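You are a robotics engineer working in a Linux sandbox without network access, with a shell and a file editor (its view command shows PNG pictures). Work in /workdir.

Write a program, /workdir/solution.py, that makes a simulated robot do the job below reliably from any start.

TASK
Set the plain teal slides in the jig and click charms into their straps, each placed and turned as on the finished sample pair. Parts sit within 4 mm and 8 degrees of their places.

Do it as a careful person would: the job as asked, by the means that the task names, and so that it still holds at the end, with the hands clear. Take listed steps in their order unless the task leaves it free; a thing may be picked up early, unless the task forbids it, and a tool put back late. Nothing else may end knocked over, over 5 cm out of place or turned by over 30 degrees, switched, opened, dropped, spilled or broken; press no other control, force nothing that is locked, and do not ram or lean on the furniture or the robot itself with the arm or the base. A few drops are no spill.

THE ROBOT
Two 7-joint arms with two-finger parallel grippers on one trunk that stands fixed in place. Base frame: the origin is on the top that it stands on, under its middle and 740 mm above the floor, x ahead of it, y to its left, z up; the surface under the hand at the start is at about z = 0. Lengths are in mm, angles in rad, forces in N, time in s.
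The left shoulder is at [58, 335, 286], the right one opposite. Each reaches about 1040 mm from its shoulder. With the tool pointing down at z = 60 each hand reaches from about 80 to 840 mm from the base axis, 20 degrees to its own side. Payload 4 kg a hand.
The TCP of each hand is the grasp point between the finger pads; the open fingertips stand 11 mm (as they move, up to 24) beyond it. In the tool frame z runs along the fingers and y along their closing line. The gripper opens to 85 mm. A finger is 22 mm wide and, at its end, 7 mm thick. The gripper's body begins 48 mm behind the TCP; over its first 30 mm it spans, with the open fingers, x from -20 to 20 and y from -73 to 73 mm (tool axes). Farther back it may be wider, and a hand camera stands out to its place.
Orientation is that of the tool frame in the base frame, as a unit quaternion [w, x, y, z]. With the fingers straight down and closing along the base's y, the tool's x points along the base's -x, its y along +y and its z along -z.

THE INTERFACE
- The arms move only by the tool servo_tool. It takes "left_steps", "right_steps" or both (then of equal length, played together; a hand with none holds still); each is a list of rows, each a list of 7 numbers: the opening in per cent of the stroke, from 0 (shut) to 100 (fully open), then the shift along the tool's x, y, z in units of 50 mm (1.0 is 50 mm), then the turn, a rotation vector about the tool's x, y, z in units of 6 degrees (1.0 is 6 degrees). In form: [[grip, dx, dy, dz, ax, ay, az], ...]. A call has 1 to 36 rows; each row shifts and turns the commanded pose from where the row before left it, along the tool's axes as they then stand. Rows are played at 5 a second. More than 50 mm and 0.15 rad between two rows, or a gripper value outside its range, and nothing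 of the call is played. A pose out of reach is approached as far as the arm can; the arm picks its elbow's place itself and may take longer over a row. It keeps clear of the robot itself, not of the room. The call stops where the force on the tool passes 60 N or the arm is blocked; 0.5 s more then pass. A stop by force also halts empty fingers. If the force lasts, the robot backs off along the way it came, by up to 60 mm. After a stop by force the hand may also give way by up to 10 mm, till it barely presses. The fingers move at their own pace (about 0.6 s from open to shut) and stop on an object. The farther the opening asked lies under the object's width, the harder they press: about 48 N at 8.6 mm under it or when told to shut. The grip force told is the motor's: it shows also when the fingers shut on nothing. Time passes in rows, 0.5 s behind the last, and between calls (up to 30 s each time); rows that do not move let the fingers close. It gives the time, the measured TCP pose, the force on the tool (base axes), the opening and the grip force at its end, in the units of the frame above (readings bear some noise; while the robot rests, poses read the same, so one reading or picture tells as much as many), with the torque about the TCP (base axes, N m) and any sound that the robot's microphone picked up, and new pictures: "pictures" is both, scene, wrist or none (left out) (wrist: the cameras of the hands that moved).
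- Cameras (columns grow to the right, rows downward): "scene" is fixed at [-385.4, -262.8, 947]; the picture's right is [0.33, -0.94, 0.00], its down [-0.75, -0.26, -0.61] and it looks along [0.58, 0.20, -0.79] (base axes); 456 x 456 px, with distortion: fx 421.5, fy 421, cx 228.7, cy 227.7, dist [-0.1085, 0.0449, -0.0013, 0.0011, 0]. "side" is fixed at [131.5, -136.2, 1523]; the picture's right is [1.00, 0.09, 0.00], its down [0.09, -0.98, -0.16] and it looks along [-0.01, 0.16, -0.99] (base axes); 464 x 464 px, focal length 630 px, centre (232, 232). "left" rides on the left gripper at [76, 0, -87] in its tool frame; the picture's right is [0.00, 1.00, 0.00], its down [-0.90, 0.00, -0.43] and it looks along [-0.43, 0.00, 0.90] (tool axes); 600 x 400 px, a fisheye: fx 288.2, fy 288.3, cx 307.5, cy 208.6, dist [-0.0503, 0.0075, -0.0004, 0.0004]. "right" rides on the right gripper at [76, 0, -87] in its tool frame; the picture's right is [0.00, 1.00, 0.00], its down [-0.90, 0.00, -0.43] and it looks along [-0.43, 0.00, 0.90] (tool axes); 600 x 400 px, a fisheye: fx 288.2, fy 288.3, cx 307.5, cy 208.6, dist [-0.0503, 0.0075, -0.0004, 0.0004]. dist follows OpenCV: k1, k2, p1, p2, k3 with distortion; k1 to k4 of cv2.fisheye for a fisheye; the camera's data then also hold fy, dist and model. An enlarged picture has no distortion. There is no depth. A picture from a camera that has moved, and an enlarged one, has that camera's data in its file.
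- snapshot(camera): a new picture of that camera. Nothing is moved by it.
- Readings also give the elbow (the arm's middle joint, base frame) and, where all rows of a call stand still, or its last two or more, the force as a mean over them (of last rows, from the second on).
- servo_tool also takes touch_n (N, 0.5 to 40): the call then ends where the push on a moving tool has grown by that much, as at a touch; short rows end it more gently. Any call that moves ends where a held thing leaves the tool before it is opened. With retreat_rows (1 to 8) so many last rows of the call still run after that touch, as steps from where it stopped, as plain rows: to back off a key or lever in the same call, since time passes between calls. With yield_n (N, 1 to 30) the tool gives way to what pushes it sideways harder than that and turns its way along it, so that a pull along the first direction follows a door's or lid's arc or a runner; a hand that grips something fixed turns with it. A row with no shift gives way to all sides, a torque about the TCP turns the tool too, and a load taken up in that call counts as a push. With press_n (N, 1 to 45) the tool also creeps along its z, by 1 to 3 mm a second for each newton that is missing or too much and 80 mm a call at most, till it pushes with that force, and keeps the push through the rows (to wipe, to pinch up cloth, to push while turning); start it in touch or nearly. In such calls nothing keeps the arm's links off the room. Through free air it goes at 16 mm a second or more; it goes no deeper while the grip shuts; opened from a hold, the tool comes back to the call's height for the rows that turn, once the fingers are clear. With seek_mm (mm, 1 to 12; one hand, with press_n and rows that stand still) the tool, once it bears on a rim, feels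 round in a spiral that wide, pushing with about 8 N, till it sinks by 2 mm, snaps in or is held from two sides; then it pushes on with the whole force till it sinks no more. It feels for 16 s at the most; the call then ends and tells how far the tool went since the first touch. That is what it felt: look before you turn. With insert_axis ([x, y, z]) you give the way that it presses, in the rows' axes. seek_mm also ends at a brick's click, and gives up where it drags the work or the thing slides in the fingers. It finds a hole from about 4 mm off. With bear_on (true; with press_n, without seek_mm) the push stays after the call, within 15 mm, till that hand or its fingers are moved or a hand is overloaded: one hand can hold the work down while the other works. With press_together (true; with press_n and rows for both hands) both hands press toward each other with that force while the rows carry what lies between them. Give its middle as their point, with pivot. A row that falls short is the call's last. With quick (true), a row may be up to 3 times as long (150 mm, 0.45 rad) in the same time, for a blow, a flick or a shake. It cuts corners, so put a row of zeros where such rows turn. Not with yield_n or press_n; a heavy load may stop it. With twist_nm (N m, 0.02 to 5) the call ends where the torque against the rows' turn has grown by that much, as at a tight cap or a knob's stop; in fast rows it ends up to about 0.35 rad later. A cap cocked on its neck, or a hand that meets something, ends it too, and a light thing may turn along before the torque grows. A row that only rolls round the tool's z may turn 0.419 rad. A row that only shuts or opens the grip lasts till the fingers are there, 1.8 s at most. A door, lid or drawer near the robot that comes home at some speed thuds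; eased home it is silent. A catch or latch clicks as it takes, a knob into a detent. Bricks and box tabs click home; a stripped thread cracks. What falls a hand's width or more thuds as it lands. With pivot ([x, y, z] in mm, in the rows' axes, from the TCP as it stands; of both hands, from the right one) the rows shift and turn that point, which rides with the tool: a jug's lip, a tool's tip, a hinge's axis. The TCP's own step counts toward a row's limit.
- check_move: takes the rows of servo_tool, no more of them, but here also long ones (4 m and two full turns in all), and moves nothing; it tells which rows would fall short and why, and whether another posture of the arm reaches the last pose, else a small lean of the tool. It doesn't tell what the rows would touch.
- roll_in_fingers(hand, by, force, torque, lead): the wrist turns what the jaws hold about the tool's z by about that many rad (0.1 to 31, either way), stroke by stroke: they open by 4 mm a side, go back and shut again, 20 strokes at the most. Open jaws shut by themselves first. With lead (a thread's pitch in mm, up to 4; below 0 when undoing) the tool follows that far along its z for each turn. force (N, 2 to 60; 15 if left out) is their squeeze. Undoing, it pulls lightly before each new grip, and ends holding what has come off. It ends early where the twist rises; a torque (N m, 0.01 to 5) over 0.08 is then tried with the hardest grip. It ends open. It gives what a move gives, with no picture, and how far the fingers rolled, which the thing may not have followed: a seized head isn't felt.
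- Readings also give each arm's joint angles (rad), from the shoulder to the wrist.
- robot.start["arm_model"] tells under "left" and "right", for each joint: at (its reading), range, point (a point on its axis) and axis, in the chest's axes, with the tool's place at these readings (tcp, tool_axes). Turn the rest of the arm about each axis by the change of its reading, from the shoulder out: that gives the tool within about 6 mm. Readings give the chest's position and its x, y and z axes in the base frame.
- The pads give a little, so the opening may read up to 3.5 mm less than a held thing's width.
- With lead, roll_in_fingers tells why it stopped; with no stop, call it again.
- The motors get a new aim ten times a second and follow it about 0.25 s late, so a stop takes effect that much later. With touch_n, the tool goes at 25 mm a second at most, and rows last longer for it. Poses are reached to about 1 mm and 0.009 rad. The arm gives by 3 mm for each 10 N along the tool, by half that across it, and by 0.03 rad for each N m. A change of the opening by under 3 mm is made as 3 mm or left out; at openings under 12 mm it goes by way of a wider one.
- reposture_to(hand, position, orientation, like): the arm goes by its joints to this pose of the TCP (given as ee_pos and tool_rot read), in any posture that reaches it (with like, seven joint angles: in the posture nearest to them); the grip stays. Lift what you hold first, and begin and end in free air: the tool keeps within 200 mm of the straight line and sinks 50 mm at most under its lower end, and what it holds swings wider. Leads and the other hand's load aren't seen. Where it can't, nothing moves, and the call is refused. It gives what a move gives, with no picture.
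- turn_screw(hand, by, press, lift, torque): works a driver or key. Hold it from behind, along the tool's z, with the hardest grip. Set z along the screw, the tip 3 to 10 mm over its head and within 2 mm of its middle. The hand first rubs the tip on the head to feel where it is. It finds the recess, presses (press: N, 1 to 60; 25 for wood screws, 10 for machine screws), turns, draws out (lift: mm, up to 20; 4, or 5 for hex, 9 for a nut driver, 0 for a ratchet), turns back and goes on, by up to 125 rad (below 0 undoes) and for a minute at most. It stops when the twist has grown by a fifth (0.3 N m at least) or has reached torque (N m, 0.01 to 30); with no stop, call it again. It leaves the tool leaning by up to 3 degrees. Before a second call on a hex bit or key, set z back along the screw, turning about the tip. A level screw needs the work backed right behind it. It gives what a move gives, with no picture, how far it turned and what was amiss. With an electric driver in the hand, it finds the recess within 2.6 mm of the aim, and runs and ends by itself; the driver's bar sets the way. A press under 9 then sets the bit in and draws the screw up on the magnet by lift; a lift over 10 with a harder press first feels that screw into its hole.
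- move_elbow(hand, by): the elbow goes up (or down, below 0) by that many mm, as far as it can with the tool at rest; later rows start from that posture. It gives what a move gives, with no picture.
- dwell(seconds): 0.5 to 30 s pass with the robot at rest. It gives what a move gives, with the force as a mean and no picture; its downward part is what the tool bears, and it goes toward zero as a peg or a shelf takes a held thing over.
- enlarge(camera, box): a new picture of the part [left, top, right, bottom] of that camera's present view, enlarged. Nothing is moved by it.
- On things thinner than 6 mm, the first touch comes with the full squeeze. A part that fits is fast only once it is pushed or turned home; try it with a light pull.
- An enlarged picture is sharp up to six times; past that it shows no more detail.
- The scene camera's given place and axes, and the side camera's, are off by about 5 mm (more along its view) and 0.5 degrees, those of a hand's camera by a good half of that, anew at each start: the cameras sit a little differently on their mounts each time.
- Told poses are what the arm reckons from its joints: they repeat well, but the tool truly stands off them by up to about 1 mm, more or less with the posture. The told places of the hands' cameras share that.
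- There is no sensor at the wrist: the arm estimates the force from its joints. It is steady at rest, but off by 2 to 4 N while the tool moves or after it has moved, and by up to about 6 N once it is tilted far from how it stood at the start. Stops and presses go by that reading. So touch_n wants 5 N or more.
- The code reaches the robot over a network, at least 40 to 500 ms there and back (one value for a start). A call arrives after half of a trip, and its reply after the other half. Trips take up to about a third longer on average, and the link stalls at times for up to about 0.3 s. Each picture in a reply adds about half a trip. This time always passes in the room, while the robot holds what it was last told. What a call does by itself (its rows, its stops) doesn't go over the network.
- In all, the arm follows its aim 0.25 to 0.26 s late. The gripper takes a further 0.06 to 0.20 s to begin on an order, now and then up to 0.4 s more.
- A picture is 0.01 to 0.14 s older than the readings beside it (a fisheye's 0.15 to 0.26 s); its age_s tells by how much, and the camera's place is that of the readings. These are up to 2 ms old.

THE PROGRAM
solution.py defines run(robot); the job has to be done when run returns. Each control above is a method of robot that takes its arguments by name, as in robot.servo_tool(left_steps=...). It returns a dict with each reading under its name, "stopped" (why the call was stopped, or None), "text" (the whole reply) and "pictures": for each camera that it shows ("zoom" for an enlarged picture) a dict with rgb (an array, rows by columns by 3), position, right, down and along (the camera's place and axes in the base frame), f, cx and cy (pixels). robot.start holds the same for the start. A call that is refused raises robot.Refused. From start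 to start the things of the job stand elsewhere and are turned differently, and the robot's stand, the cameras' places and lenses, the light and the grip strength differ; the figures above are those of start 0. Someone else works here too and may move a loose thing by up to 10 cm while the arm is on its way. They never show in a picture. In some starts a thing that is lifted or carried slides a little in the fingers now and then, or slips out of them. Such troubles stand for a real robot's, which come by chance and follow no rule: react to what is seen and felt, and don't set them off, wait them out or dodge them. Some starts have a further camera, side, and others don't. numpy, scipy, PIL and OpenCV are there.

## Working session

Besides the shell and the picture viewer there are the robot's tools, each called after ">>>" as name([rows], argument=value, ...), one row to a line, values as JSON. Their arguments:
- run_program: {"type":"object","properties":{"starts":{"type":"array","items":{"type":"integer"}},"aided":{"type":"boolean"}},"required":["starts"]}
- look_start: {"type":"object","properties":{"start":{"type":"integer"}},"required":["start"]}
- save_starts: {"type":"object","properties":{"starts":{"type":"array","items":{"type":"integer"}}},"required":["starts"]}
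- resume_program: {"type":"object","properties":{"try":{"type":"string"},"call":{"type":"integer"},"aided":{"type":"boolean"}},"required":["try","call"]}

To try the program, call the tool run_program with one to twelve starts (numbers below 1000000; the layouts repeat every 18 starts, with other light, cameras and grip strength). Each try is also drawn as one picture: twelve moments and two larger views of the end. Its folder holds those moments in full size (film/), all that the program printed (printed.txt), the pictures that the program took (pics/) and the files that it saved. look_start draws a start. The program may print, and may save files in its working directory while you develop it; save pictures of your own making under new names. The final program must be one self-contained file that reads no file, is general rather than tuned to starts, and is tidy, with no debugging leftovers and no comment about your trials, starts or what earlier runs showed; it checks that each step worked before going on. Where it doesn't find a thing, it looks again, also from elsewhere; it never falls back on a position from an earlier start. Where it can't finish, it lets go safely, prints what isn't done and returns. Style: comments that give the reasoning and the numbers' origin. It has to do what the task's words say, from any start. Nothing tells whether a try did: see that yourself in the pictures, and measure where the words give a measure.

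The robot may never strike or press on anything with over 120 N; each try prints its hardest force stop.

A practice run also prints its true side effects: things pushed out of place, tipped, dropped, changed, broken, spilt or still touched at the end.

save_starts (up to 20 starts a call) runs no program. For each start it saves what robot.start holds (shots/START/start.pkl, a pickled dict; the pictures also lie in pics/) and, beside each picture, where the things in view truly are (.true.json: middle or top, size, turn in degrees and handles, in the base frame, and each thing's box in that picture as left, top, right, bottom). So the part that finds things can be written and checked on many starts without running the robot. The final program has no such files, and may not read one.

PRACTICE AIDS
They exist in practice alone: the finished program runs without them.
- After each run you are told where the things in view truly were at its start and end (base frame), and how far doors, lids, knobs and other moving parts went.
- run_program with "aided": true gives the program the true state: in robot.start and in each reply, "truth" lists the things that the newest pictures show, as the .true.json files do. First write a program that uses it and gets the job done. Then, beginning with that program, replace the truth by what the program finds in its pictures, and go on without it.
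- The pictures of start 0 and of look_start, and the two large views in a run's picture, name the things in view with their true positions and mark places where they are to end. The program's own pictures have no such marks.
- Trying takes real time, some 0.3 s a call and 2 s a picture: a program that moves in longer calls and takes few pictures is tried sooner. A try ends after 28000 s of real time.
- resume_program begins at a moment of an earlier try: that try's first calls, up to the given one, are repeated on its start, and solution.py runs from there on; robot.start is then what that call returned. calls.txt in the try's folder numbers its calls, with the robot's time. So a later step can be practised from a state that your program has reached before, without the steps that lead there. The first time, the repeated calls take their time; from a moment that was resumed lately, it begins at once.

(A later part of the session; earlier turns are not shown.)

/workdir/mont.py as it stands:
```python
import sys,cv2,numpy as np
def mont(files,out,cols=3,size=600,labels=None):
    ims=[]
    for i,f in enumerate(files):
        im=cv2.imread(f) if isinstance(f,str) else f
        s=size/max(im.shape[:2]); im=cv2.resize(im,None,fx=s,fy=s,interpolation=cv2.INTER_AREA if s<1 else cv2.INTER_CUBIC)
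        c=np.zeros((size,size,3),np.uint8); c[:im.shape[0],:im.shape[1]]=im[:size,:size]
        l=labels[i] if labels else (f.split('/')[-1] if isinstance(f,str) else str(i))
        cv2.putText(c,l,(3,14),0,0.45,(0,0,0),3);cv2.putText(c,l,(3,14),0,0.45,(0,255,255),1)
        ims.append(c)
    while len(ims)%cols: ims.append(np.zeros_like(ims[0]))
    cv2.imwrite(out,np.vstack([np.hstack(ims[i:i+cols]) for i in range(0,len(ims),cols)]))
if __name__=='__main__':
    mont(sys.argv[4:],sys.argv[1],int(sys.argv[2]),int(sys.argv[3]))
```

```bash
cd /workdir; for k in 0 2 5 12; do echo "== $k"; grep -h "Setback\|insert short\|seated\| charm [a-z]* \[\|  charm \|servo_tool stopped\|failed" runs/019_start$k/printed.txt | grep -v "refit\|sample" | cut -c1-130; done; cat dev/w.py
```

```text
== 0
  61   106 charm heart [ 294. -284.   10.] 0.93 [ 291.1 -287.7    6.8] [0.5 0.5 0.7]
  68   118 charm heart [158. -56.  10.] 0.84 [153.7 -51.2   9.9] [ 0.5 -0.9 -0. ]
  74   132 charm flower [350. -90.  12.] 0.78 [350.9 -89.3   7.6] [0. 0. 1.]
  80   139 charm flower [456. -92.  12.] 0.94 [456.5 -93.9   7.7] [0. 0. 1.]
  86   148 charm star [ 246. -240.   10.] 0.95 [ 246.6 -239.3    7.1] [ 0. -0.  1.]
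  97   171 charm star [  66. -208.   10.] 0.97 [  66.8 -210.6    7.2] [0. 0. 1.]
 105   186 charm fish [ 162. -286.   10.] 0.82 [ 164.  -285.6    7.3] [-0.6 -0.8  0. ]
 111   193 charm fish [186. -90.  10.] 0.93 [190.9 -90.7   6.1] [-1.  -0.3 -0. ]
Setback: the right hand fell short (None).
 152   264 seated [-0.7 -0.2 -1.3] [ 0.   0.1 -1. ] 0.94
 177   308 seated [-0.5 -0.7 -0.9] [ 1.1 -0.  -0.6] 0.82
 192   339 insert short 1.93 [-2.   0.6  4.6]
 232   415 insert short 2.46 [-0.8 -1.6  5.8]
 256   462 insert short 2.56 [-0.9 -1.1  1. ]
 280   503 insert short 3.16 [-0.3 -2.7  2.1]
 307   567 insert short 1.31 [-1.7  0.3  1.1]
 332   616 insert short 1.33 [-1.2  0.2  4.4]
 365   671 charm fish [ 256. -330.   10.] 0.96 [ 259.8 -328.3    7.5] [-1.  -0.3 -0. ]
 376   695   > servo_tool stopped in row 19 (left hand): the held thing left the tool; the commanded pose is now the measured one 
Setback: something slipped out of the left hand.
 389   716 charm fish [260. 152.  10.] 0.9 [265.5 152.   15.5] [-1.   0.3 -0. ]
 414   766 charm fish [286. 270.  10.] 0.89 [288.8 269.8   6.3] [-1.  -0.1 -0. ]
 425   789   > servo_tool stopped in row 7 (right hand): the held thing left the tool; the commanded pose is now the measured one 
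Setback: something slipped out of the right hand.
 438   809 charm fish [300. 216.  10.] 0.81 [301.5 219.4  10.4] [-0.8 -0.6 -0. ]
 450   841   > servo_tool stopped in row 12 (right hand): the held thing left the tool; the commanded pose is now the measured one
Setback: something slipped out of the right hand.
 463   864 charm fish [239.  -54.8  15. ] 0.92 [240.6 -50.9  17.2] [ 0.  -1.  -0.3]
 488   917 charm fish [326. 270.  10.] 0.9 [322.7 271.2   7.6] [ 0.7 -0.7  0. ]
 505   955   > servo_tool stopped in row 4 (right hand): the held thing left the tool; the commanded pose is now the measured one 
Setback: something slipped out of the right hand.
 518   975 charm fish [522. 252.  10.] 0.9 [523.5 251.6   8.8] [ 0. -0. -1.]
 548  1045 insert short 1.57 [0.  0.1 4.5]
 586  1113 charm fish [ 200. -334.   10.] 0.92 [ 201.6 -330.5    6.5] [-0.6 -0.8  0. ]
 610  1155 charm fish [ 228. -332.   10.] 0.98 [ 230.9 -329.     7.9] [-0.6 -0.8  0. ]
 629  1200   > servo_tool stopped in row 2 (left hand): the held thing left the tool; the commanded pose is now the measured one [
Setback: something slipped out of the right hand.
 647  1235 charm fish [ 506. -130.   10.] 0.83 [ 503.  -131.1   11.8] [0.7 0.7 0. ]
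 678  1309 insert short 6.89 [ 1.  -1.   2.1]
Setback: the fish charm missed its hole.
 695  1339 charm fish [322. 270.  10.] 0.84 [322.  270.7   7.1] [-0. -0.  1.]
 711  1371 insert short 7.31 [-0.2 -1.9  3. ]
Setback: the fish charm missed its hole.
 728  1402 charm fish [322. 270.  10.] 0.79 [320.2 271.4   7.3] [-0. -0.  1.]
 745  1438 insert short 2.03 [ 0.  -0.3  4.8]
== 2
  76   131 charm heart [270.  18.  10.] 0.98 [269.4  14.9   7.6] [-0.  0.  1.]
  83   141 charm heart [ 190. -138.   10.] 0.96 [ 189.7 -140.8   10. ] [-0.  1.  0.]
  89   158 charm flower [428.   4.  12.] 0.98 [429.5   7.3   7.3] [-0.  0.  1.]
  95   168 charm flower [ 80. -42.  12.] 0.95 [ 84.4 -42.9   5.6] [-0.  0.  1.]
 101   183 charm star [ 340. -212.   10.] 1.0 [ 339.  -212.3    6.9] [-0.  0.  1.]
 107   191 charm star [150. 130.  10.] 0.98 [151.8 130.2   7. ] [ 0. -0.  1.]
 115   209 charm fish [ 366. -144.   10.] 1.0 [ 358.3 -150.     6.5] [0.6 0.8 0. ]
 121   216 charm fish [378.   4.  10.] 0.94 [378.3   6.7  11. ] [-0.1 -0.7 -0.7]
Setback: the right hand fell short (None).
 160   280 seated [-0.2  1.4 -0.3] [ 1.1 -0.5  0.3] 0.65
 187   326 seated [-1.3  0.3 -1.8] [-0.3  0.4 -0.3] 0.99
 204   359 insert short 2.25 [0.1 0.  2.6]
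 243   435 insert short 1.37 [0.2 1.4 1.9]
 266   479 insert short 1.14 [1.  0.2 3.6]
 292   532 insert short 2.65 [ 1.6 -0.3  0. ]
 318   598 insert short 0.46 [0.9 1.3 1.4]
 344   651 insert short 1.64 [ 1.5 -0.1  2.5]
Setback: the right hand can't reach a pose.
 397   794 charm fish [ 298. -204.   10.] 0.96 [ 294.7 -206.1    6.4] [0.7 0.7 0. ]
 430   862 insert short 1.82 [-0.6  0.1  4.2]
 452   909   > servo_tool stopped in row 34 (left hand): the held thing left the tool; the commanded pose is now the measured one 
Setback: something slipped out of the left hand.
 464   925 charm fish [598. 302.  10.] 0.86 [599.  300.8   8.7] [-0.  0. -1.]
 506  1025 insert short 2.21 [1.5 0.  4. ]
== 5
  85   129 charm heart [ 224. -426.   10.] 0.9 [ 220.4 -428.4    7.6] [0.5 0.5 0.7]
  91   137 charm heart [ 630. -204.   10.] 0.42 [ 633.8 -201.8   10.6] [1.  0.1 0.1]
  99   158 charm heart [ 114. -138.   10.] 0.96 [ 113.4 -134.7    9.6] [ 0. -1.  0.]
 105   175 charm flower [ 102. -218.   12.] 0.95 [ 106.  -215.     7.4] [-0.  0.  1.]
 113   188 charm flower [ 496. -368.   12.] 0.29 [ 507.3 -360.7    7.2] [-0.8  0.   0.6]
 119   197 charm flower [ 570. -250.   12.] 0.33 [ 564.5 -253.1    9.9] [1.  0.  0.1]
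 126   210 charm flower [ 198. -250.   12.] 0.87 [ 200.7 -244.4   12. ] [-0. -1.  0.]
 132   219 charm star [ 398. -204.   10.] 0.93 [ 397.4 -207.9    7.1] [0.1 0.7 0.7]
 140   232 charm star [ 328. -462.   10.] 1.0 [ 329.2 -461.8    8.7] [-0. -0.  1.]
 146   243 charm fish [ 308. -390.   10.] 0.91 [ 306.1 -396.3    8.3] [0.1 1.  0. ]
 152   250 charm fish [ 442. -316.   10.] 0.8 [ 442.9 -315.1    6.2] [-0.3 -1.   0. ]
 176   285 seated [-0.4 -0.9 -0.9] [-0.4 -0.6 -0.3] 0.75
 198   313 seated [ 0.5  0.5 -0.2] [-0.6 -0.6  0.2] 0.71
 213   334 insert short 2.54 [-1.1 -0.4  5.3]
 253   396 insert short 1.1 [ 0.5 -1.3 -0.3]
 278   442 insert short 2.15 [-1.1 -1.   5.3]
 312   492 charm flower [290. 122.  12.] 0.74 [290.5 122.5  12.3] [ 0.7 -0.7 -0. ]
Setback: the left hand can't reach a pose.
 339   545 charm flower [ 333.8 -302.4   20. ] 0.94 [ 334.6 -304.2   24.5] [ 0. -0. -1.]
 376   626 insert short 0.92 [-0.2  0.2  5.3]
 405   680 insert short 2.59 [ 1.4  0.9 -1. ]
 431   719 insert short 1.21 [0.4 1.4 3.2]
 470   790 insert short 3.0 [-1.2 -0.3  7.3]
Setback: the left hand fell short (None).
 482   802 charm fish [ 274.7 -177.1   70. ] 0.9 [ 275.3 -173.5   69.6] [-0.  0.  1.]
 518   864 insert short 0.32 [ 0.1 -1.   3.2]
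== 12
  55    83 charm heart [ 228. -474.   10.] 0.69 [ 229.6 -478.3    9.4] [-0.9  0.4  0. ]
  63   106 charm heart [  14. -250.   10.] 0.93 [  14.6 -248.9    7.7] [-0.  -0.7  0.7]
  70   121 charm flower [ 232. -292.   12.] 0.75 [ 234.  -288.    14.1] [-0. -0. -1.]
  78   134 charm flower [ 436. -360.   12.] 0.76 [ 438.5 -351.2    8.3] [-0. -0.  1.]
  86   150 charm star [  76. -192.   10.] 0.99 [  77.3 -191.     7. ] [-0. -0.  1.]
  89   154 inspect failed left [  52. -438.   10.] 32 the left hand finds no place to look from
  97   171 charm star [  52. -438.   10.] 0.72 [  56.4 -436.6    9. ] [-0.  0.  1.]
 103   184 charm fish [ 452. -476.   10.] 0.96 [ 453.6 -476.     7. ] [ 1.  -0.2 -0. ]
 111   198 charm fish [ 122. -122.   10.] 0.98 [ 121.5 -121.4    6.6] [ 0. -1.  0.]
Setback: the left hand fell short (None).
 155   260 seated [-0.9  0.1 -1.9] [-0.3  0.1  0.4] 0.95
 179   295 seated [-1.8  0.9 -1.7] [-0.5  0.1 -0.4] 0.45
Setback: the left slide is not down in its pocket.
 203   328 seated [ 1.6 -0.2 -2. ] [ 0.1 -0.2  0.1] 0.86
 234   395 insert short 2.35 [3.  2.7 6.1]
 280   478 charm heart [296.  62.  10.] 0.65 [291.   61.6   7.2] [ 0.7 -0.   0.7]
 296   511 insert short 2.28 [-0.5  2.5  4.7]
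 321   554 insert short 2.41 [-1.2  0.5  1.8]
Setback: the fingers shut to 0.0 mm on the flower charm.
 352   600 charm flower [ 226. -286.   12.] 0.91 [ 229.7 -286.1    5.8] [-0.7 -0.1  0.8]
 377   641 charm flower [310.  60.  12.] 0.93 [313.2  59.4  11.1] [-1.  0. -0.]
 413   720 insert short 2.6 [ 0.4 -0.6  6.5]
 441   779 insert short 1.44 [1.3 0.2 4.6]
 468   832 insert short 8.63 [ 0.3  0.1 -0.4]
Setback: the star charm missed its hole.
 483   851 charm star [318.  60.  10.] 0.74 [319.   61.3   8.5] [-0. -0.  1.]
 499   890 insert short 1.61 [2.3 0.5 5.1]
 543   972 insert short 2.48 [2.7 0.  5.9]
 584  1046 insert short 1.84 [-0.1  0.4  1. ]
"""python dev/w.py runs/X cols size first_call last_call [step]: montage of kept views, with fitted edges"""
import sys,pickle,cv2,numpy as np
sys.path.insert(0,'/workdir')
from mont import mont
vs=pickle.load(open(sys.argv[1]+'/views.pkl','rb')); a,b=int(sys.argv[4]),int(sys.argv[5])
by={}
for v in vs:
    if a<=v['call']<=b: by[v['call']]=v
ims=[];tags=[]
for c,v in by.items():
    im=np.ascontiguousarray(cv2.imdecode(v['rgb'],1)[:,:,::-1])
    if v['e'] is not None and len(v['e']):
        P=v['e'][:,:3]@v['pose'][:3,:3].T+v['pose'][:3,3]; L=(P-v['cam'][:3,3])@v['cam'][:3,:3]
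        for u in L[:,:2]/L[:,2:]*v['f']+v['c']:
            if np.abs(u).max()<3000: cv2.circle(im,(int(u[0]*16),int(u[1]*16)),22,(255,0,255),-1,cv2.LINE_AA,4)
    ims.append(im); tags.append(str(c))
mont(ims,'/tmp/a.png',int(sys.argv[2]),int(sys.argv[3]),tags)
```

```bash
cd /workdir; sed -n '/ 111   193/,/ 152   264/p' runs/019_start0/printed.txt | cut -c1-150; echo; sed -n '/===== the fish/,/ 678  1309/p' runs/019_start0/printed.txt | grep -v "inspect\|press\|refit" | cut -c1-120; echo;  sed -n '/ 235   497 take/,/ 292   586/p' runs/019_start14/printed.txt | cut -c1-150
```

```text
 111   193 charm fish [186. -90.  10.] 0.93 [190.9 -90.7   6.1] [-1.  -0.3 -0. ]
 111   193 take right slide right -0.17 lean 0.0 width 78.0
 117   210 refit right slide [-0.4  0.7 -0.6] [ 0.2  0.  -0.2] 0.92 177
 120   216 shut 1.37 55.8
Setback: the right hand fell short (None).
 127   228 inspect right [232.3 222.   -0. ] 170
 130   231 inspect right [236. 224.  30.] 141
 130   231 flat [233.4 223.5  -0. ] -9.5 [0.79, 0.41, 0.37, 0.31]
 130   231 slide -1 False [233.4 223.5  -0. ] -9.53
 130   231 take right slide right -0.29 lean 0.0 width 78.0
 134   237 refit right slide [-0.2 -0.4 -0.3] [ 0.2 -0.  -0.2] 0.94 177
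 137   244 shut 0.66 55.8
 141   248 refit right slide [ 1.7  1.2 -0.5] [ 0.7 -1.3  0.9] 0.81 192
 143   252 seat short 0.75
 146   256 refit right slide [-0.1 -0.6  0.8] [ 0.3 -0.  -0.7] 0.94 177
 152   264 seated [-0.7 -0.2 -1.3] [ 0.   0.1 -1. ] 0.94

 342   632 ===== the fish charm on the left slide
 342   632 plan: relocate
 342   632 take fish charm left 0.76 lean 0.0 width 21.4
 349   647 shut 0.66 21.1
 365   671 charm fish [ 256. -330.   10.] 0.96 [ 259.8 -328.3    7.5] [-1.  -0.3 -0. ]
 365   671 plan: handover to left slide
 365   671 take fish charm left 0.9 lean 0.0 width 6.0
 373   688 shut 0.41 5.9
 376   695   > servo_tool stopped in row 19 (left hand): the held thing left the tool; the commanded pose is now the mea
Setback: something slipped out of the left hand.
 389   716 charm fish [260. 152.  10.] 0.9 [265.5 152.   15.5] [-1.   0.3 -0. ]
 389   716 plan: relocate
 389   716 take fish charm right 0.66 lean 0.0 width 21.0
 398   743 shut 0.97 17.2
 414   766 charm fish [286. 270.  10.] 0.89 [288.8 269.8   6.3] [-1.  -0.1 -0. ]
 414   766 plan: handover to left slide
 414   766 take fish charm right 0.54 lean 1.0 width 6.0
 422   784 shut 0.72 5.9
 425   789   > servo_tool stopped in row 7 (right hand): the held thing left the tool; the commanded pose is now the mea
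Setback: something slipped out of the right hand.
 438   809 charm fish [300. 216.  10.] 0.81 [301.5 219.4  10.4] [-0.8 -0.6 -0. ]
 438   809 plan: handover to left slide
 438   809 take fish charm right 0.76 lean 0.0 width 6.0
 447   836 shut 0.59 5.9
 450   841   > servo_tool stopped in row 12 (right hand): the held thing left the tool; the commanded pose is now the me
Setback: something slipped out of the right hand.
 463   864 charm fish [239.  -54.8  15. ] 0.92 [240.6 -50.9  17.2] [ 0.  -1.  -0.3]
 463   864 plan: relocate
 463   864 take fish charm left 0.69 lean 0.0 width 23.4
 472   892 shut 1.27 22.6
 488   917 charm fish [326. 270.  10.] 0.9 [322.7 271.2   7.6] [ 0.7 -0.7  0. ]
 488   917 plan: handover to left slide
 488   917 take fish charm right 0.31 lean 15.0 width 6.0
 497   940 shut 0.79 5.9
 505   955   > servo_tool stopped in row 4 (right hand): the held thing left the tool; the commanded pose is now the mea
Setback: something slipped out of the right hand.
 518   975 charm fish [522. 252.  10.] 0.9 [523.5 251.6   8.8] [ 0. -0. -1.]
 518   975 plan: handover to left slide
 518   975 take fish charm left -0.04 lean 45.0 width 6.0
 526  1001 shut 0.41 5.9
 530  1010 take fish charm right 0.74 lean 68.0 width 14.2
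 537  1025 shut 1.06 14.0
 548  1045 insert short 1.57 [0.  0.1 4.5]
 551  1048 offset 1.6 0.4
 558  1062   > servo_tool None ['heard: snap']
 559  1064 ===== the fish charm on the right slide
 559  1064 plan: relocate
 559  1064 take fish charm left 0.68 lean 20.0 width 24.8
 568  1086 shut 0.46 24.6
 586  1113 charm fish [ 200. -334.   10.] 0.92 [ 201.6 -330.5    6.5] [-0.6 -0.8  0. ]
 586  1113 plan: relocate
 586  1113 take fish charm left 0.25 lean 20.0 width 21.8
 593  1129 shut 1.16 21.4
 610  1155 charm fish [ 228. -332.   10.] 0.98 [ 230.9 -329.     7.9] [-0.6 -0.8  0. ]
 610  1155 plan: handover to right slide
 610  1155 take fish charm left 0.94 lean 0.0 width 6.0
 617  1170 shut 0.94 5.9
 621  1183 take fish charm right 1.89 lean 45.0 width 14.2
 629  1200   > servo_tool stopped in row 2 (left hand): the held thing left the tool; the commanded pose is now the meas
Setback: something slipped out of the right hand.
 647  1235 charm fish [ 506. -130.   10.] 0.83 [ 503.  -131.1   11.8] [0.7 0.7 0. ]
 647  1235 plan: handover to right slide
 647  1235 take fish charm left 0.55 lean 15.0 width 6.0
 656  1256 shut 0.62 5.9
 660  1268 take fish charm right 1.7 lean 45.0 width 14.2
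 667  1286 shut 0.84 14.0
 678  1309 insert short 6.89 [ 1.  -1.   2.1]

 235   497 take right slide right -0.13 lean 0.0 width 78.0
 239   505 refit right slide [ 1.4 -0.2 -0.3] [-0.7 -0.3 -0.3] 0.93 174
 242   512 shut 0.4 51.1
 243   514   > servo_tool stopped in row 4 (right hand): the held thing left the tool; the commanded pose is now the measured one []
Setback: something slipped out of the right hand.
 249   522 inspect right [248.3 134.4   0. ] 170
 252   526 inspect right [252. 140.  30.] 141
 252   526 flat [251.1 136.9  -0. ] 8.1 [0.76, 0.38, 0.26, 0.24]
 252   526 slide -1 False [251.1 136.9  -0. ] 8.08
 252   526 take right slide right -0.33 lean 0.0 width 78.0
 257   536 refit right slide [ 1.5 -0.3 -0.1] [ 0.1 -0.1 -0.2] 0.95 174
 260   542 shut 0.62 53.2
 261   544   > servo_tool stopped in row 4 (right hand): the held thing left the tool; the commanded pose is now the measured one []
Setback: something slipped out of the right hand.
 267   552 inspect right [252.5 136.6   0. ] 170
 270   555 inspect right [260. 136.  30.] 141
 270   555 flat [256.6 139.1  -0. ] 8.4 [0.81, 0.37, 0.37, 0.3]
 270   555 slide -1 False [256.6 139.1  -0. ] 8.43
 270   555 take right slide right -0.31 lean 8.0 width 78.0
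 274   560 refit right slide [-0.1  0.5 -0.5] [ 0.6  0.  -0.2] 0.91 177
 277   568 shut 0.24 54.5
 281   572 refit right slide [0.6 0.9 1.4] [ 0.4 -0.   0. ] 0.86 188
 283   577 seat short 1.25
 286   580 refit right slide [-0.9 -0.3  0.6] [ 0.8 -0.3 -0.3] 0.93 175
 292   586 seated [-0.5 -0.2  0.3] [ 1.8  1.2 -0.3] 0.67
```

```bash
cd /workdir; sed -n '240,246p;258,263p;275,280p' runs/019_start14/calls.txt | cut -c1-250; ls runs/019_start14 runs/019_start14/film; python dev/w.py runs/019_start0 4 330 365 630
```

```text
240 506.7 s servo_tool
241 509.0 s servo_tool
242 511.6 s servo_tool
243 513.5 s servo_tool
244 515.4 s servo_tool
245 517.0 s servo_tool
246 519.1 s servo_tool
258 537.7 s servo_tool
259 540.0 s servo_tool
260 542.5 s servo_tool
261 544.1 s servo_tool
262 546.0 s servo_tool
263 547.7 s servo_tool
275 562.6 s servo_tool
276 564.9 s servo_tool
277 567.5 s servo_tool
278 569.1 s servo_tool
279 569.5 s check_move
280 572.0 s servo_tool
runs/019_start14:
calls.txt
film
film.png
pics
printed.txt
solution.py
views.pkl

runs/019_start14/film:
00_0s.png
01_44s.png
02_95s.png
03_156s.png
04_282s.png
05_400s.png
06_622s.png
07_858s.png
08_1055s.png
09_1235s.png
10_1521s.png
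11_1702s.png
```

View /workdir/runs/019_start14/film.png

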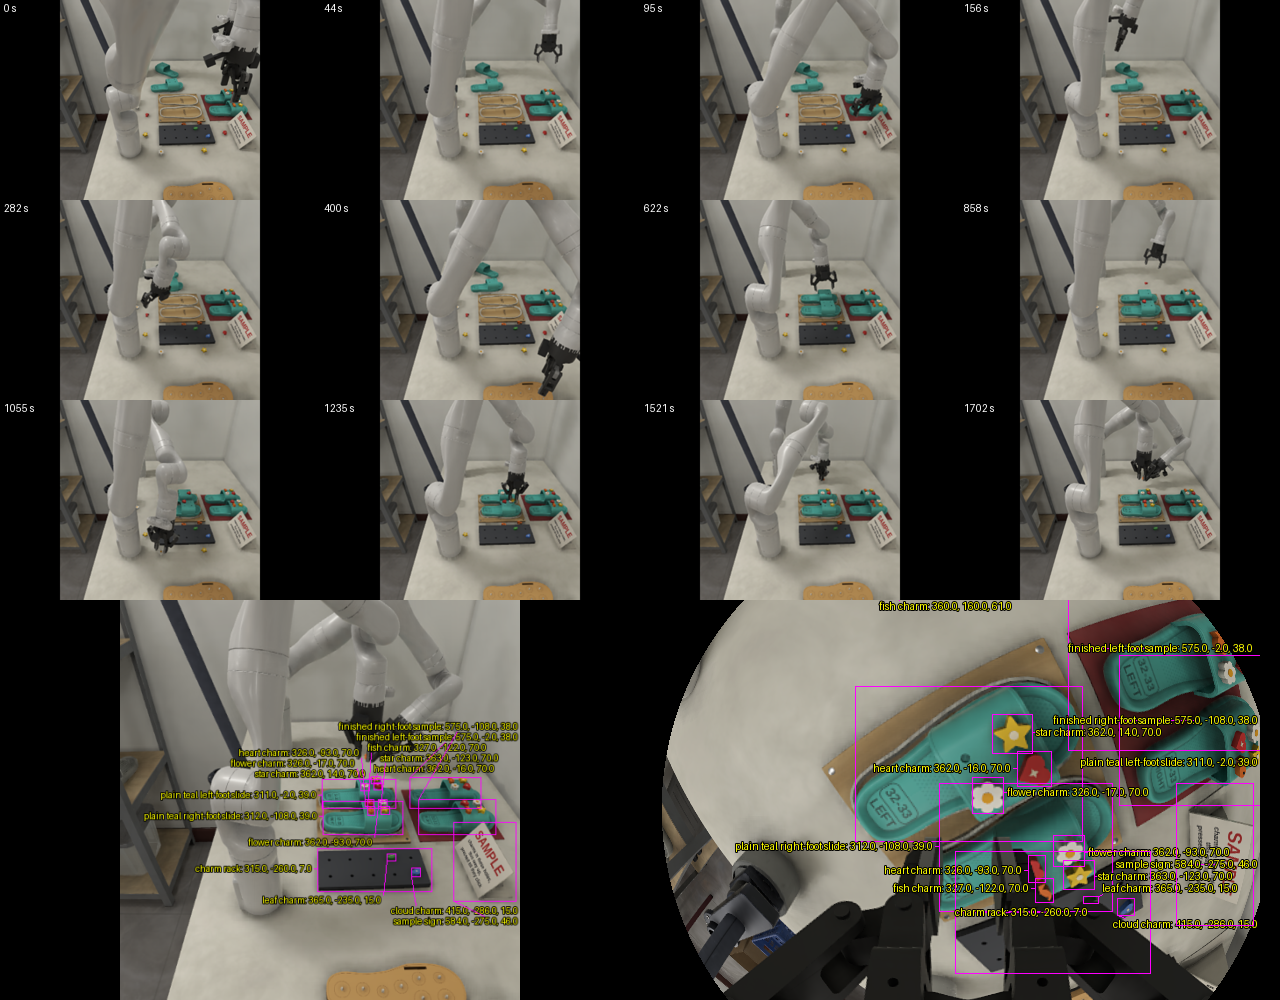

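```bash
cd /workdir && ls dev && wc -l dev/p*.py dev/d_dev.py && cat dev/full.sh && cat dev/p1_geom.py dev/p2_parts.py
```

```text
calls.py
cues.py
d_dev.py
d_log.py
d_truth.py
dbg.py
ed.py
fake.py
full.sh
h.py
he_left.pkl
he_right.pkl
mk.sh
p1_geom.py
p2_parts.py
p3_vision.py
p4_motion.py
p5_things.py
p6_survey.py
p7_plan.py
p8_job.py
rv.py
sim.py
sims.sh
tab.py
v.py
w.py
wide.py
x1.py
x2.py
x3.py
x4.py
x5.py
x6.py
x7.py
x8.py
x_base.py
x_kin.py
   127 dev/p1_geom.py
   194 dev/p2_parts.py
   197 dev/p3_vision.py
   529 dev/p4_motion.py
   123 dev/p5_things.py
   262 dev/p6_survey.py
   186 dev/p7_plan.py
   395 dev/p8_job.py
    41 dev/d_dev.py
  2054 total
#!/bin/bash
/workdir/dev/mk.sh p1_geom.py p2_parts.py p3_vision.py p4_motion.py p5_things.py p6_survey.py p7_plan.py p8_job.py d_dev.py
import re
from collections import namedtuple
from contextlib import nullcontext, suppress
from functools import cached_property, lru_cache, reduce
from itertools import chain, islice, product

import cv2
import numpy as np
from numpy.lib.stride_tricks import sliding_window_view
from scipy.ndimage import gaussian_filter1d, maximum_filter1d
from scipy.spatial.distance import cdist
from scipy.spatial.transform import Rotation, Slerp

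# ---------------------------------------------------------------------------------------------
# Geometry.  Lengths are in mm.  A pose is a 4 x 4 matrix; most helpers also take stacks of them.
# ---------------------------------------------------------------------------------------------

EX, EY, EZ = np.eye(3)
rad, deg = np.radians, np.degrees


def norm(v):
    return np.linalg.norm(v, axis=-1)


def unit(v):
    return v / np.maximum(norm(v), 1e-9)[..., None]


def turn(axis, angle):
    """Rotation matrices."""
    K = np.cross(np.eye(3), unit(np.asarray(axis, float))[..., None, :])
    a = np.asarray(angle, float)[..., None, None]
    return np.eye(3) + np.sin(a) * K + (1 - np.cos(a)) * (K @ K)


def pose_of(R=np.eye(3), p=(0, 0, 0)):
    p = np.asarray(p, float)
    T = np.zeros(np.broadcast_shapes(R.shape[:-2], p.shape[:-1]) + (4, 4))
    T[..., :3, :3], T[..., :3, 3], T[..., 3, 3] = R, p, 1
    return T


def shift(x, y, z):
    return pose_of(p=(x, y, z))


def flat_pose(x, y, z, yaw):
    return pose_of(turn(EZ, yaw), (x, y, z))


def rot(T):
    return T[..., :3, :3]


def pos(T):
    return T[..., :3, 3]


def inv(T):
    return np.linalg.inv(T)


def carry(T, points):
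    """Points (n x 3) taken from a pose's own frame to the frame that it is given in."""
    return points @ np.swapaxes(rot(T), -1, -2) + pos(T)[..., None, :]


def moved(T, by):
    return pose_of(rot(T), pos(T) + by)


def rotvec(R):
    return Rotation.from_matrix(R).as_rotvec()


def from_rotvec(v):
    return Rotation.from_rotvec(v).as_matrix()


def yaw_of(T):
    return np.arctan2(T[..., 1, 0], T[..., 0, 0])


def wrap(angle, period=2 * np.pi):
    return (angle + period / 2) % period - period / 2


def grid(*axes):
    return np.stack(np.meshgrid(*axes, indexing="ij"), -1).reshape(-1, len(axes))


def at_height(xy, z):
    return np.column_stack([xy, np.broadcast_to(z, len(xy))])


def circle(radius, centre=(0, 0), n=48):
    a = np.arange(n) * 2 * np.pi / n
    return np.column_stack([np.cos(a), np.sin(a)]) * radius + centre


def along(line, step, closed=True):
    """Evenly spaced points on a polyline, and its direction at each."""
    line = np.asarray(line, float)
    if closed:
        line = np.vstack([line, line[:1]])
    run = np.r_[0, np.cumsum(norm(np.diff(line, axis=0)))]
    n = max(1, round(run[-1] / step))
    s = (np.arange(n) + 0.5) * run[-1] / n

    def point(at):
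        return np.column_stack([np.interp(at, run, c) for c in line.T])

    return point(s), unit(point(s + step / 4) - point(s - step / 4))


def edges_of(lines, step, closed=True):
    """Several polylines as one array of rows [x, y, z, direction]."""
    return np.vstack([np.hstack(along(line, step, closed)) for line in lines])


def box_distance(points, low, high):
    """Signed distance of points from an axis-parallel box."""
    d = np.maximum(np.asarray(low) - points, points - np.asarray(high))
    return norm(np.maximum(d, 0)) + np.minimum(d.max(-1), 0)


# ---------------------------------------------------------------------------------------------
# The gripper and the parts.  Sizes are from the robot's description, or were measured on
# enlarged pictures from the hand cameras.
# ---------------------------------------------------------------------------------------------

STROKE = 85.0       # the gripper's widest opening
PAD_HALF = 11.0     # half a finger's width
DOWN = np.diag([-1.0, 1.0, -1.0])   # fingers straight down, closing along the base's y


def fingertip(gap):
    """How far the tips stand beyond the TCP: they swing on 57.5 mm links, from 11 to 24.5 mm."""
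    return np.sqrt(57.5 ** 2 - (gap / 2 - 5.5) ** 2) - 33


def gripper_boxes(gap):
    """The hand as boxes (low corner, high corner) in the tool frame; the first four are thin."""
    h, tip = gap / 2, fingertip(gap)
    finger = [((-PAD_HALF, h, tip - 37.5), (PAD_HALF, h + 7.5, tip)),     # pad
              ((-7.5, h + 6, tip - 40), (7.5, h + 13.5, tip - 6)),        # its backing
              ((-15, h + 1, tip - 60), (15, h + 33, tip - 39)),           # knuckle
              ((-20, min(h, 10), -92), (20, max(66, h + 33), -55))]       # links
    both = [box for (a, b) in finger
            for box in ((a, b), ((a[0], -b[1], a[2]), (b[0], -a[1], b[2])))]
    return np.array(both + [((-20, -42, -102), (20, 42, -48)),            # palm
                            ((-56, -17, -123), (-30, 17, -84)),           # connector
                            ((35, -15, -125), (98, 15, -83)),             # camera
                            ((30, -45, -170), (76, 45, -134))])           # wrist module


def box_skin(low, high, step):
    axes = [np.linspace(a, b, int(np.ceil((b - a) / step)) + 1) for a, b in zip(low, high)]
    points = grid(*axes)
    return points[box_distance(points, low, high) > -1e-6]


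@lru_cache(maxsize=None)
def gripper_skin(gap):
    """Rows [x, y, z, margin] on the hand: the fingers need little room, the rest gets more."""
    boxes = gripper_boxes(gap)
    fingers = np.vstack([box_skin(*box, 5.5) for box in boxes[:4]])
    body = np.vstack([box_skin(*box, 17) for box in boxes[4:]]
                     + [at_height(circle(38, n=14), z) for z in range(-102, -230, -25)])
    return np.vstack([at_height(fingers, 0), at_height(body, 4)])


def pad_edges(gap):
    """The edges of both pads that a hand's own camera sees sharply, in the tool frame."""
    h, tip, x = gap / 2, fingertip(gap), PAD_HALF
    lines = np.array([[(x, h + 1.54, tip - 36), (x, h + 1.54, tip - 6)],      # light strip, inside
                      [(x, h + 6.57, tip - 36), (x, h + 6.57, tip - 14)],     # and outside
                      [(x, h + 2, tip - 37.5), (x, h + 6, tip - 37.5)],       # its rear end
                      [(x - 1, h + 1, tip - 1.94), (x - 1, h + 6, tip - 1.94)],   # rounded tip
                      [(-x, h, tip - 34), (-x, h, tip - 6)]])                 # far edge
    return edges_of([*lines, *(lines * (1, -1, 1))], 0.7, closed=False)


def spikes(n, outer, inner):
    """A star's outline, with one point up."""
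    return circle(1, n=2 * n)[:, ::-1] * np.tile([outer, inner], n)[:, None]


HEAD = 9.0          # thickness of a charm's head
PEG = 8.0           # length of the peg under it
PEG_RADIUS = 3.0    # it tapers to 1.8 mm over its last 2 mm
EMBLEM = 0.7        # the emblem stands this far out of the face
MIDDLE = EZ * HEAD / 2


def sphere(n):
    """Evenly spread directions."""
    z, angle = np.linspace(-1, 1, 2 * n + 1)[1::2], np.arange(n) * np.pi * (3 - 5 ** 0.5)
    return at_height(np.column_stack([np.cos(angle), np.sin(angle)]) * np.sqrt(1 - z * z)[:, None], z)


SIGHTS = sphere(200)


class Outline:
    """A flat figure made of polygons, with a table of the signed distance from its border."""

    def __init__(self, pieces, half, scale, rounding=0.0):
        self.half, self.scale = half, scale     # the table's reach in mm, and its cells per mm
        cells = np.zeros((2 * half * scale + 1,) * 2, np.uint8)
        for piece in pieces:
            corners = np.round((np.array(piece) + half) * scale * 16).astype(np.int32)
            cv2.fillPoly(cells, [corners], 1, shift=4)
        if rounding:
            disc = cv2.getStructuringElement(cv2.MORPH_ELLIPSE, (2 * round(rounding * scale) + 1,) * 2)
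            cells = cv2.morphologyEx(cells, cv2.MORPH_OPEN, disc)
        inside, outside = (cv2.distanceTransform(c, cv2.DIST_L2, 0) for c in (cells, 1 - cells))
        self.table = (outside - inside) / scale

    def border(self, level=0.0):
        """The line at that distance from the border, counter-clockwise."""
        inside = (self.table < level).astype(np.uint8)
        contour = cv2.findContours(inside, cv2.RETR_EXTERNAL, cv2.CHAIN_APPROX_NONE)[0][0]
        return gaussian_filter1d(contour[::-1, 0] / self.scale - self.half, 2, 0, mode="wrap")

    def distance(self, xy):
        near = np.clip(xy, -self.half, self.half)
        cell = np.round((near + self.half) * self.scale).astype(int)
        return self.table[cell[..., 1], cell[..., 0]] + norm(xy - near)


class Shape:
    """A kind of charm.  Its frame: origin where the peg meets the head, z out of the face."""

    def __init__(self, name, pieces, emblem, symmetry, grips, rounding=0.0):
        self.name, self.symmetry, self.grips = name, symmetry, grips
        self.figure = Outline(pieces, 16, 20, rounding)
        self.outline = self.figure.border()
        self.rim, heading = along(self.outline, 0.2)
        heading = unit(np.roll(self.rim, -1, 0) - np.roll(self.rim, 1, 0))
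        self.outward = heading[:, ::-1] * (1, -1)
        self.bend = np.arccos(np.clip(np.sum(np.roll(heading, 2, 0) * np.roll(heading, -2, 0), 1),
                                      -1, 1))
        self.corners = (self.bend > 0.9) & (self.bend == maximum_filter1d(self.bend, 9, mode="wrap"))
        self.emblem = np.array(emblem)
        self.fixed_edges = np.vstack([
            edges_of([at_height(self.outline, z) for z in (0, HEAD)], 1.0),
            edges_of([at_height(self.emblem, HEAD + EMBLEM), at_height(circle(1.8), -PEG),
                      at_height(circle(PEG_RADIUS), 0)], 1.0)])
        self.skin = np.vstack([at_height(self.rim[::8], z) for z in (0, HEAD / 2, HEAD)]
                              + [at_height(circle(r, n=8), z)
                                 for r, z in ((1.8, -PEG), (PEG_RADIUS, 2 - PEG), (PEG_RADIUS, -3))]
                              + [at_height(self.emblem[::4], HEAD + EMBLEM)])

    def distance(self, points):
        """Signed distance (roughly) of points in the charm's frame from the charm."""
        xy, z = points[..., :2], points[..., 2]
        head = np.maximum(self.figure.distance(xy), np.abs(z - HEAD / 2) - HEAD / 2)
        radius = np.interp(z, (-PEG, 2 - PEG), (1.8, PEG_RADIUS))
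        return np.minimum(head, np.maximum(norm(xy) - radius, np.abs(z + PEG / 2 - 1) - PEG / 2 - 1))

    def edges_from(self, eye):
        """Creases and outlines that can be seen from a point given in the charm's frame."""
        facing = np.sum(self.outward * (eye[:2] - self.rim), 1) > 0
        upright = self.corners | ((facing != np.roll(facing, 1)) & (self.bend < 0.9))
        upright &= ~np.roll(upright, 1) & ~np.roll(upright, 2)
        walls = [(*xy, z, 0, 0, 1) for xy in self.rim[upright] for z in np.arange(1, HEAD)]
        side = np.cross(unit(eye * (1, 1, 0) + 1e-6), EZ)
        peg = edges_of([[s * 1.8 - PEG * EZ, s * PEG_RADIUS + (2 - PEG) * EZ, s * PEG_RADIUS]
                        for s in (side, -side)], 1.0, closed=False)
        e = np.vstack([self.fixed_edges, peg, np.reshape(walls, (-1, 6))])
        sight = unit(eye - e[:, :3])
        steps = np.array([0.5, 1, 1.7, 2.5, 3.5, 5, 6.5, 8, 10, 12, 14, 17, 20])
        clear = self.distance(e[:, None, :3] + sight[:, None] * steps[:, None]).min(1) > -0.17
        return e[clear & (norm(np.cross(sight, e[:, 3:])) > 0.3)]

    @cached_property
    def looks(self):
        """For each line of sight, 80 of the edges that it shows, about the head's middle."""
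        seen = [self.edges_from(200 * sight) for sight in SIGHTS]
        picks = [e[np.linspace(0, len(e) - 1, 80).astype(int)] for e in seen]
        return np.array(picks) - np.r_[MIDDLE, 0, 0, 0]

    @cached_property
    def attitudes(self):
        """All ways in which it can be turned, 15 degrees apart."""
        leans = np.array([turn(np.cross(EZ, sight), np.arccos(sight[2])) for sight in SIGHTS])
        spins = np.linspace(0, 2 * np.pi / self.symmetry, -(-24 // self.symmetry), endpoint=False)
        return (leans[:, None] @ turn(EZ, spins)).reshape(-1, 3, 3)

    def edges(self, view, pose):
        return self.edges_from(carry(inv(pose), view.eye[None])[0])


# Last come the closing lines (degrees from the charm's x) on which flat pads hold a head
# squarely, each with half the distance between the points that a pad touches there.  Where that
# is 0 the head is held between two bulges, which is less sure.
SHAPES = {shape.name: shape for shape in (
    Shape("heart", [circle(6.5, (5, 3.5)), circle(6.5, (-5, 3.5)),
                    [(0, -11.5), (10.6, 0.4), (0, 4), (-10.6, 0.4)]],
          spikes(4, 3.7, 1.35), 1, {0: 0, 41.7: 1, 90: 5, 138.3: 1}),
    Shape("flower", [circle(7.2)] + [circle(4.35, c) for c in circle(7.25, n=6)[:, ::-1]],
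          circle(4.0), 6, {30 * k: 0 if k % 2 else 3.6 for k in range(6)}),
    Shape("star", [spikes(5, 14.15, 6.98)],
          circle(3.05), 5, {18 * k: 6.8 if k % 2 else 0 for k in range(10)}, rounding=1.2),
    Shape("fish", [circle(np.array([8.95, 7.1]), (2.5, 0)), [(-11.45, 6.35), (-11.45, -6.35), (-4, 0)]],
          circle(1.9, (5.95, 1.75)), 1, {0: 1, 90: 1}))}

# A slide's frame: origin under its middle, x towards the toes.  The outline is that of the rim
# round the jig's left pocket, as rows [x, outer side, inner side]; a sole is 8.7 mm smaller.
RIM = np.array([(-116.4, 1, -1), (-114.7, 16.5, -15.5), (-110, 26.2, -25.3), (-102.5, 33.2, -32.2),
                (-88, 39.2, -38.3), (-72, 41.4, -40.5), (-44, 41.4, -39.9), (-27, 43.7, -40.8),
                (0, 47.6, -45.3), (23, 50.2, -49.4), (50, 51.1, -51.2), (75, 47.7, -49.4),
                (90, 42, -44.6), (100, 35.2, -38.8), (110, 23.5, -27.8), (114, 14, -19), (116.2, 0, -4)])
FOOT = Outline([np.vstack([RIM[:, :2], RIM[::-1, ::2]])], 125, 4)
SOLE = -8.7
STRAP_TOP = 60.0
STRAP_ENDS = (-2.3, 68.5)
HOLES = at_height(grid((15, 51), (-15, 15)), STRAP_TOP)
HOLE_RADIUS = 3.35
```

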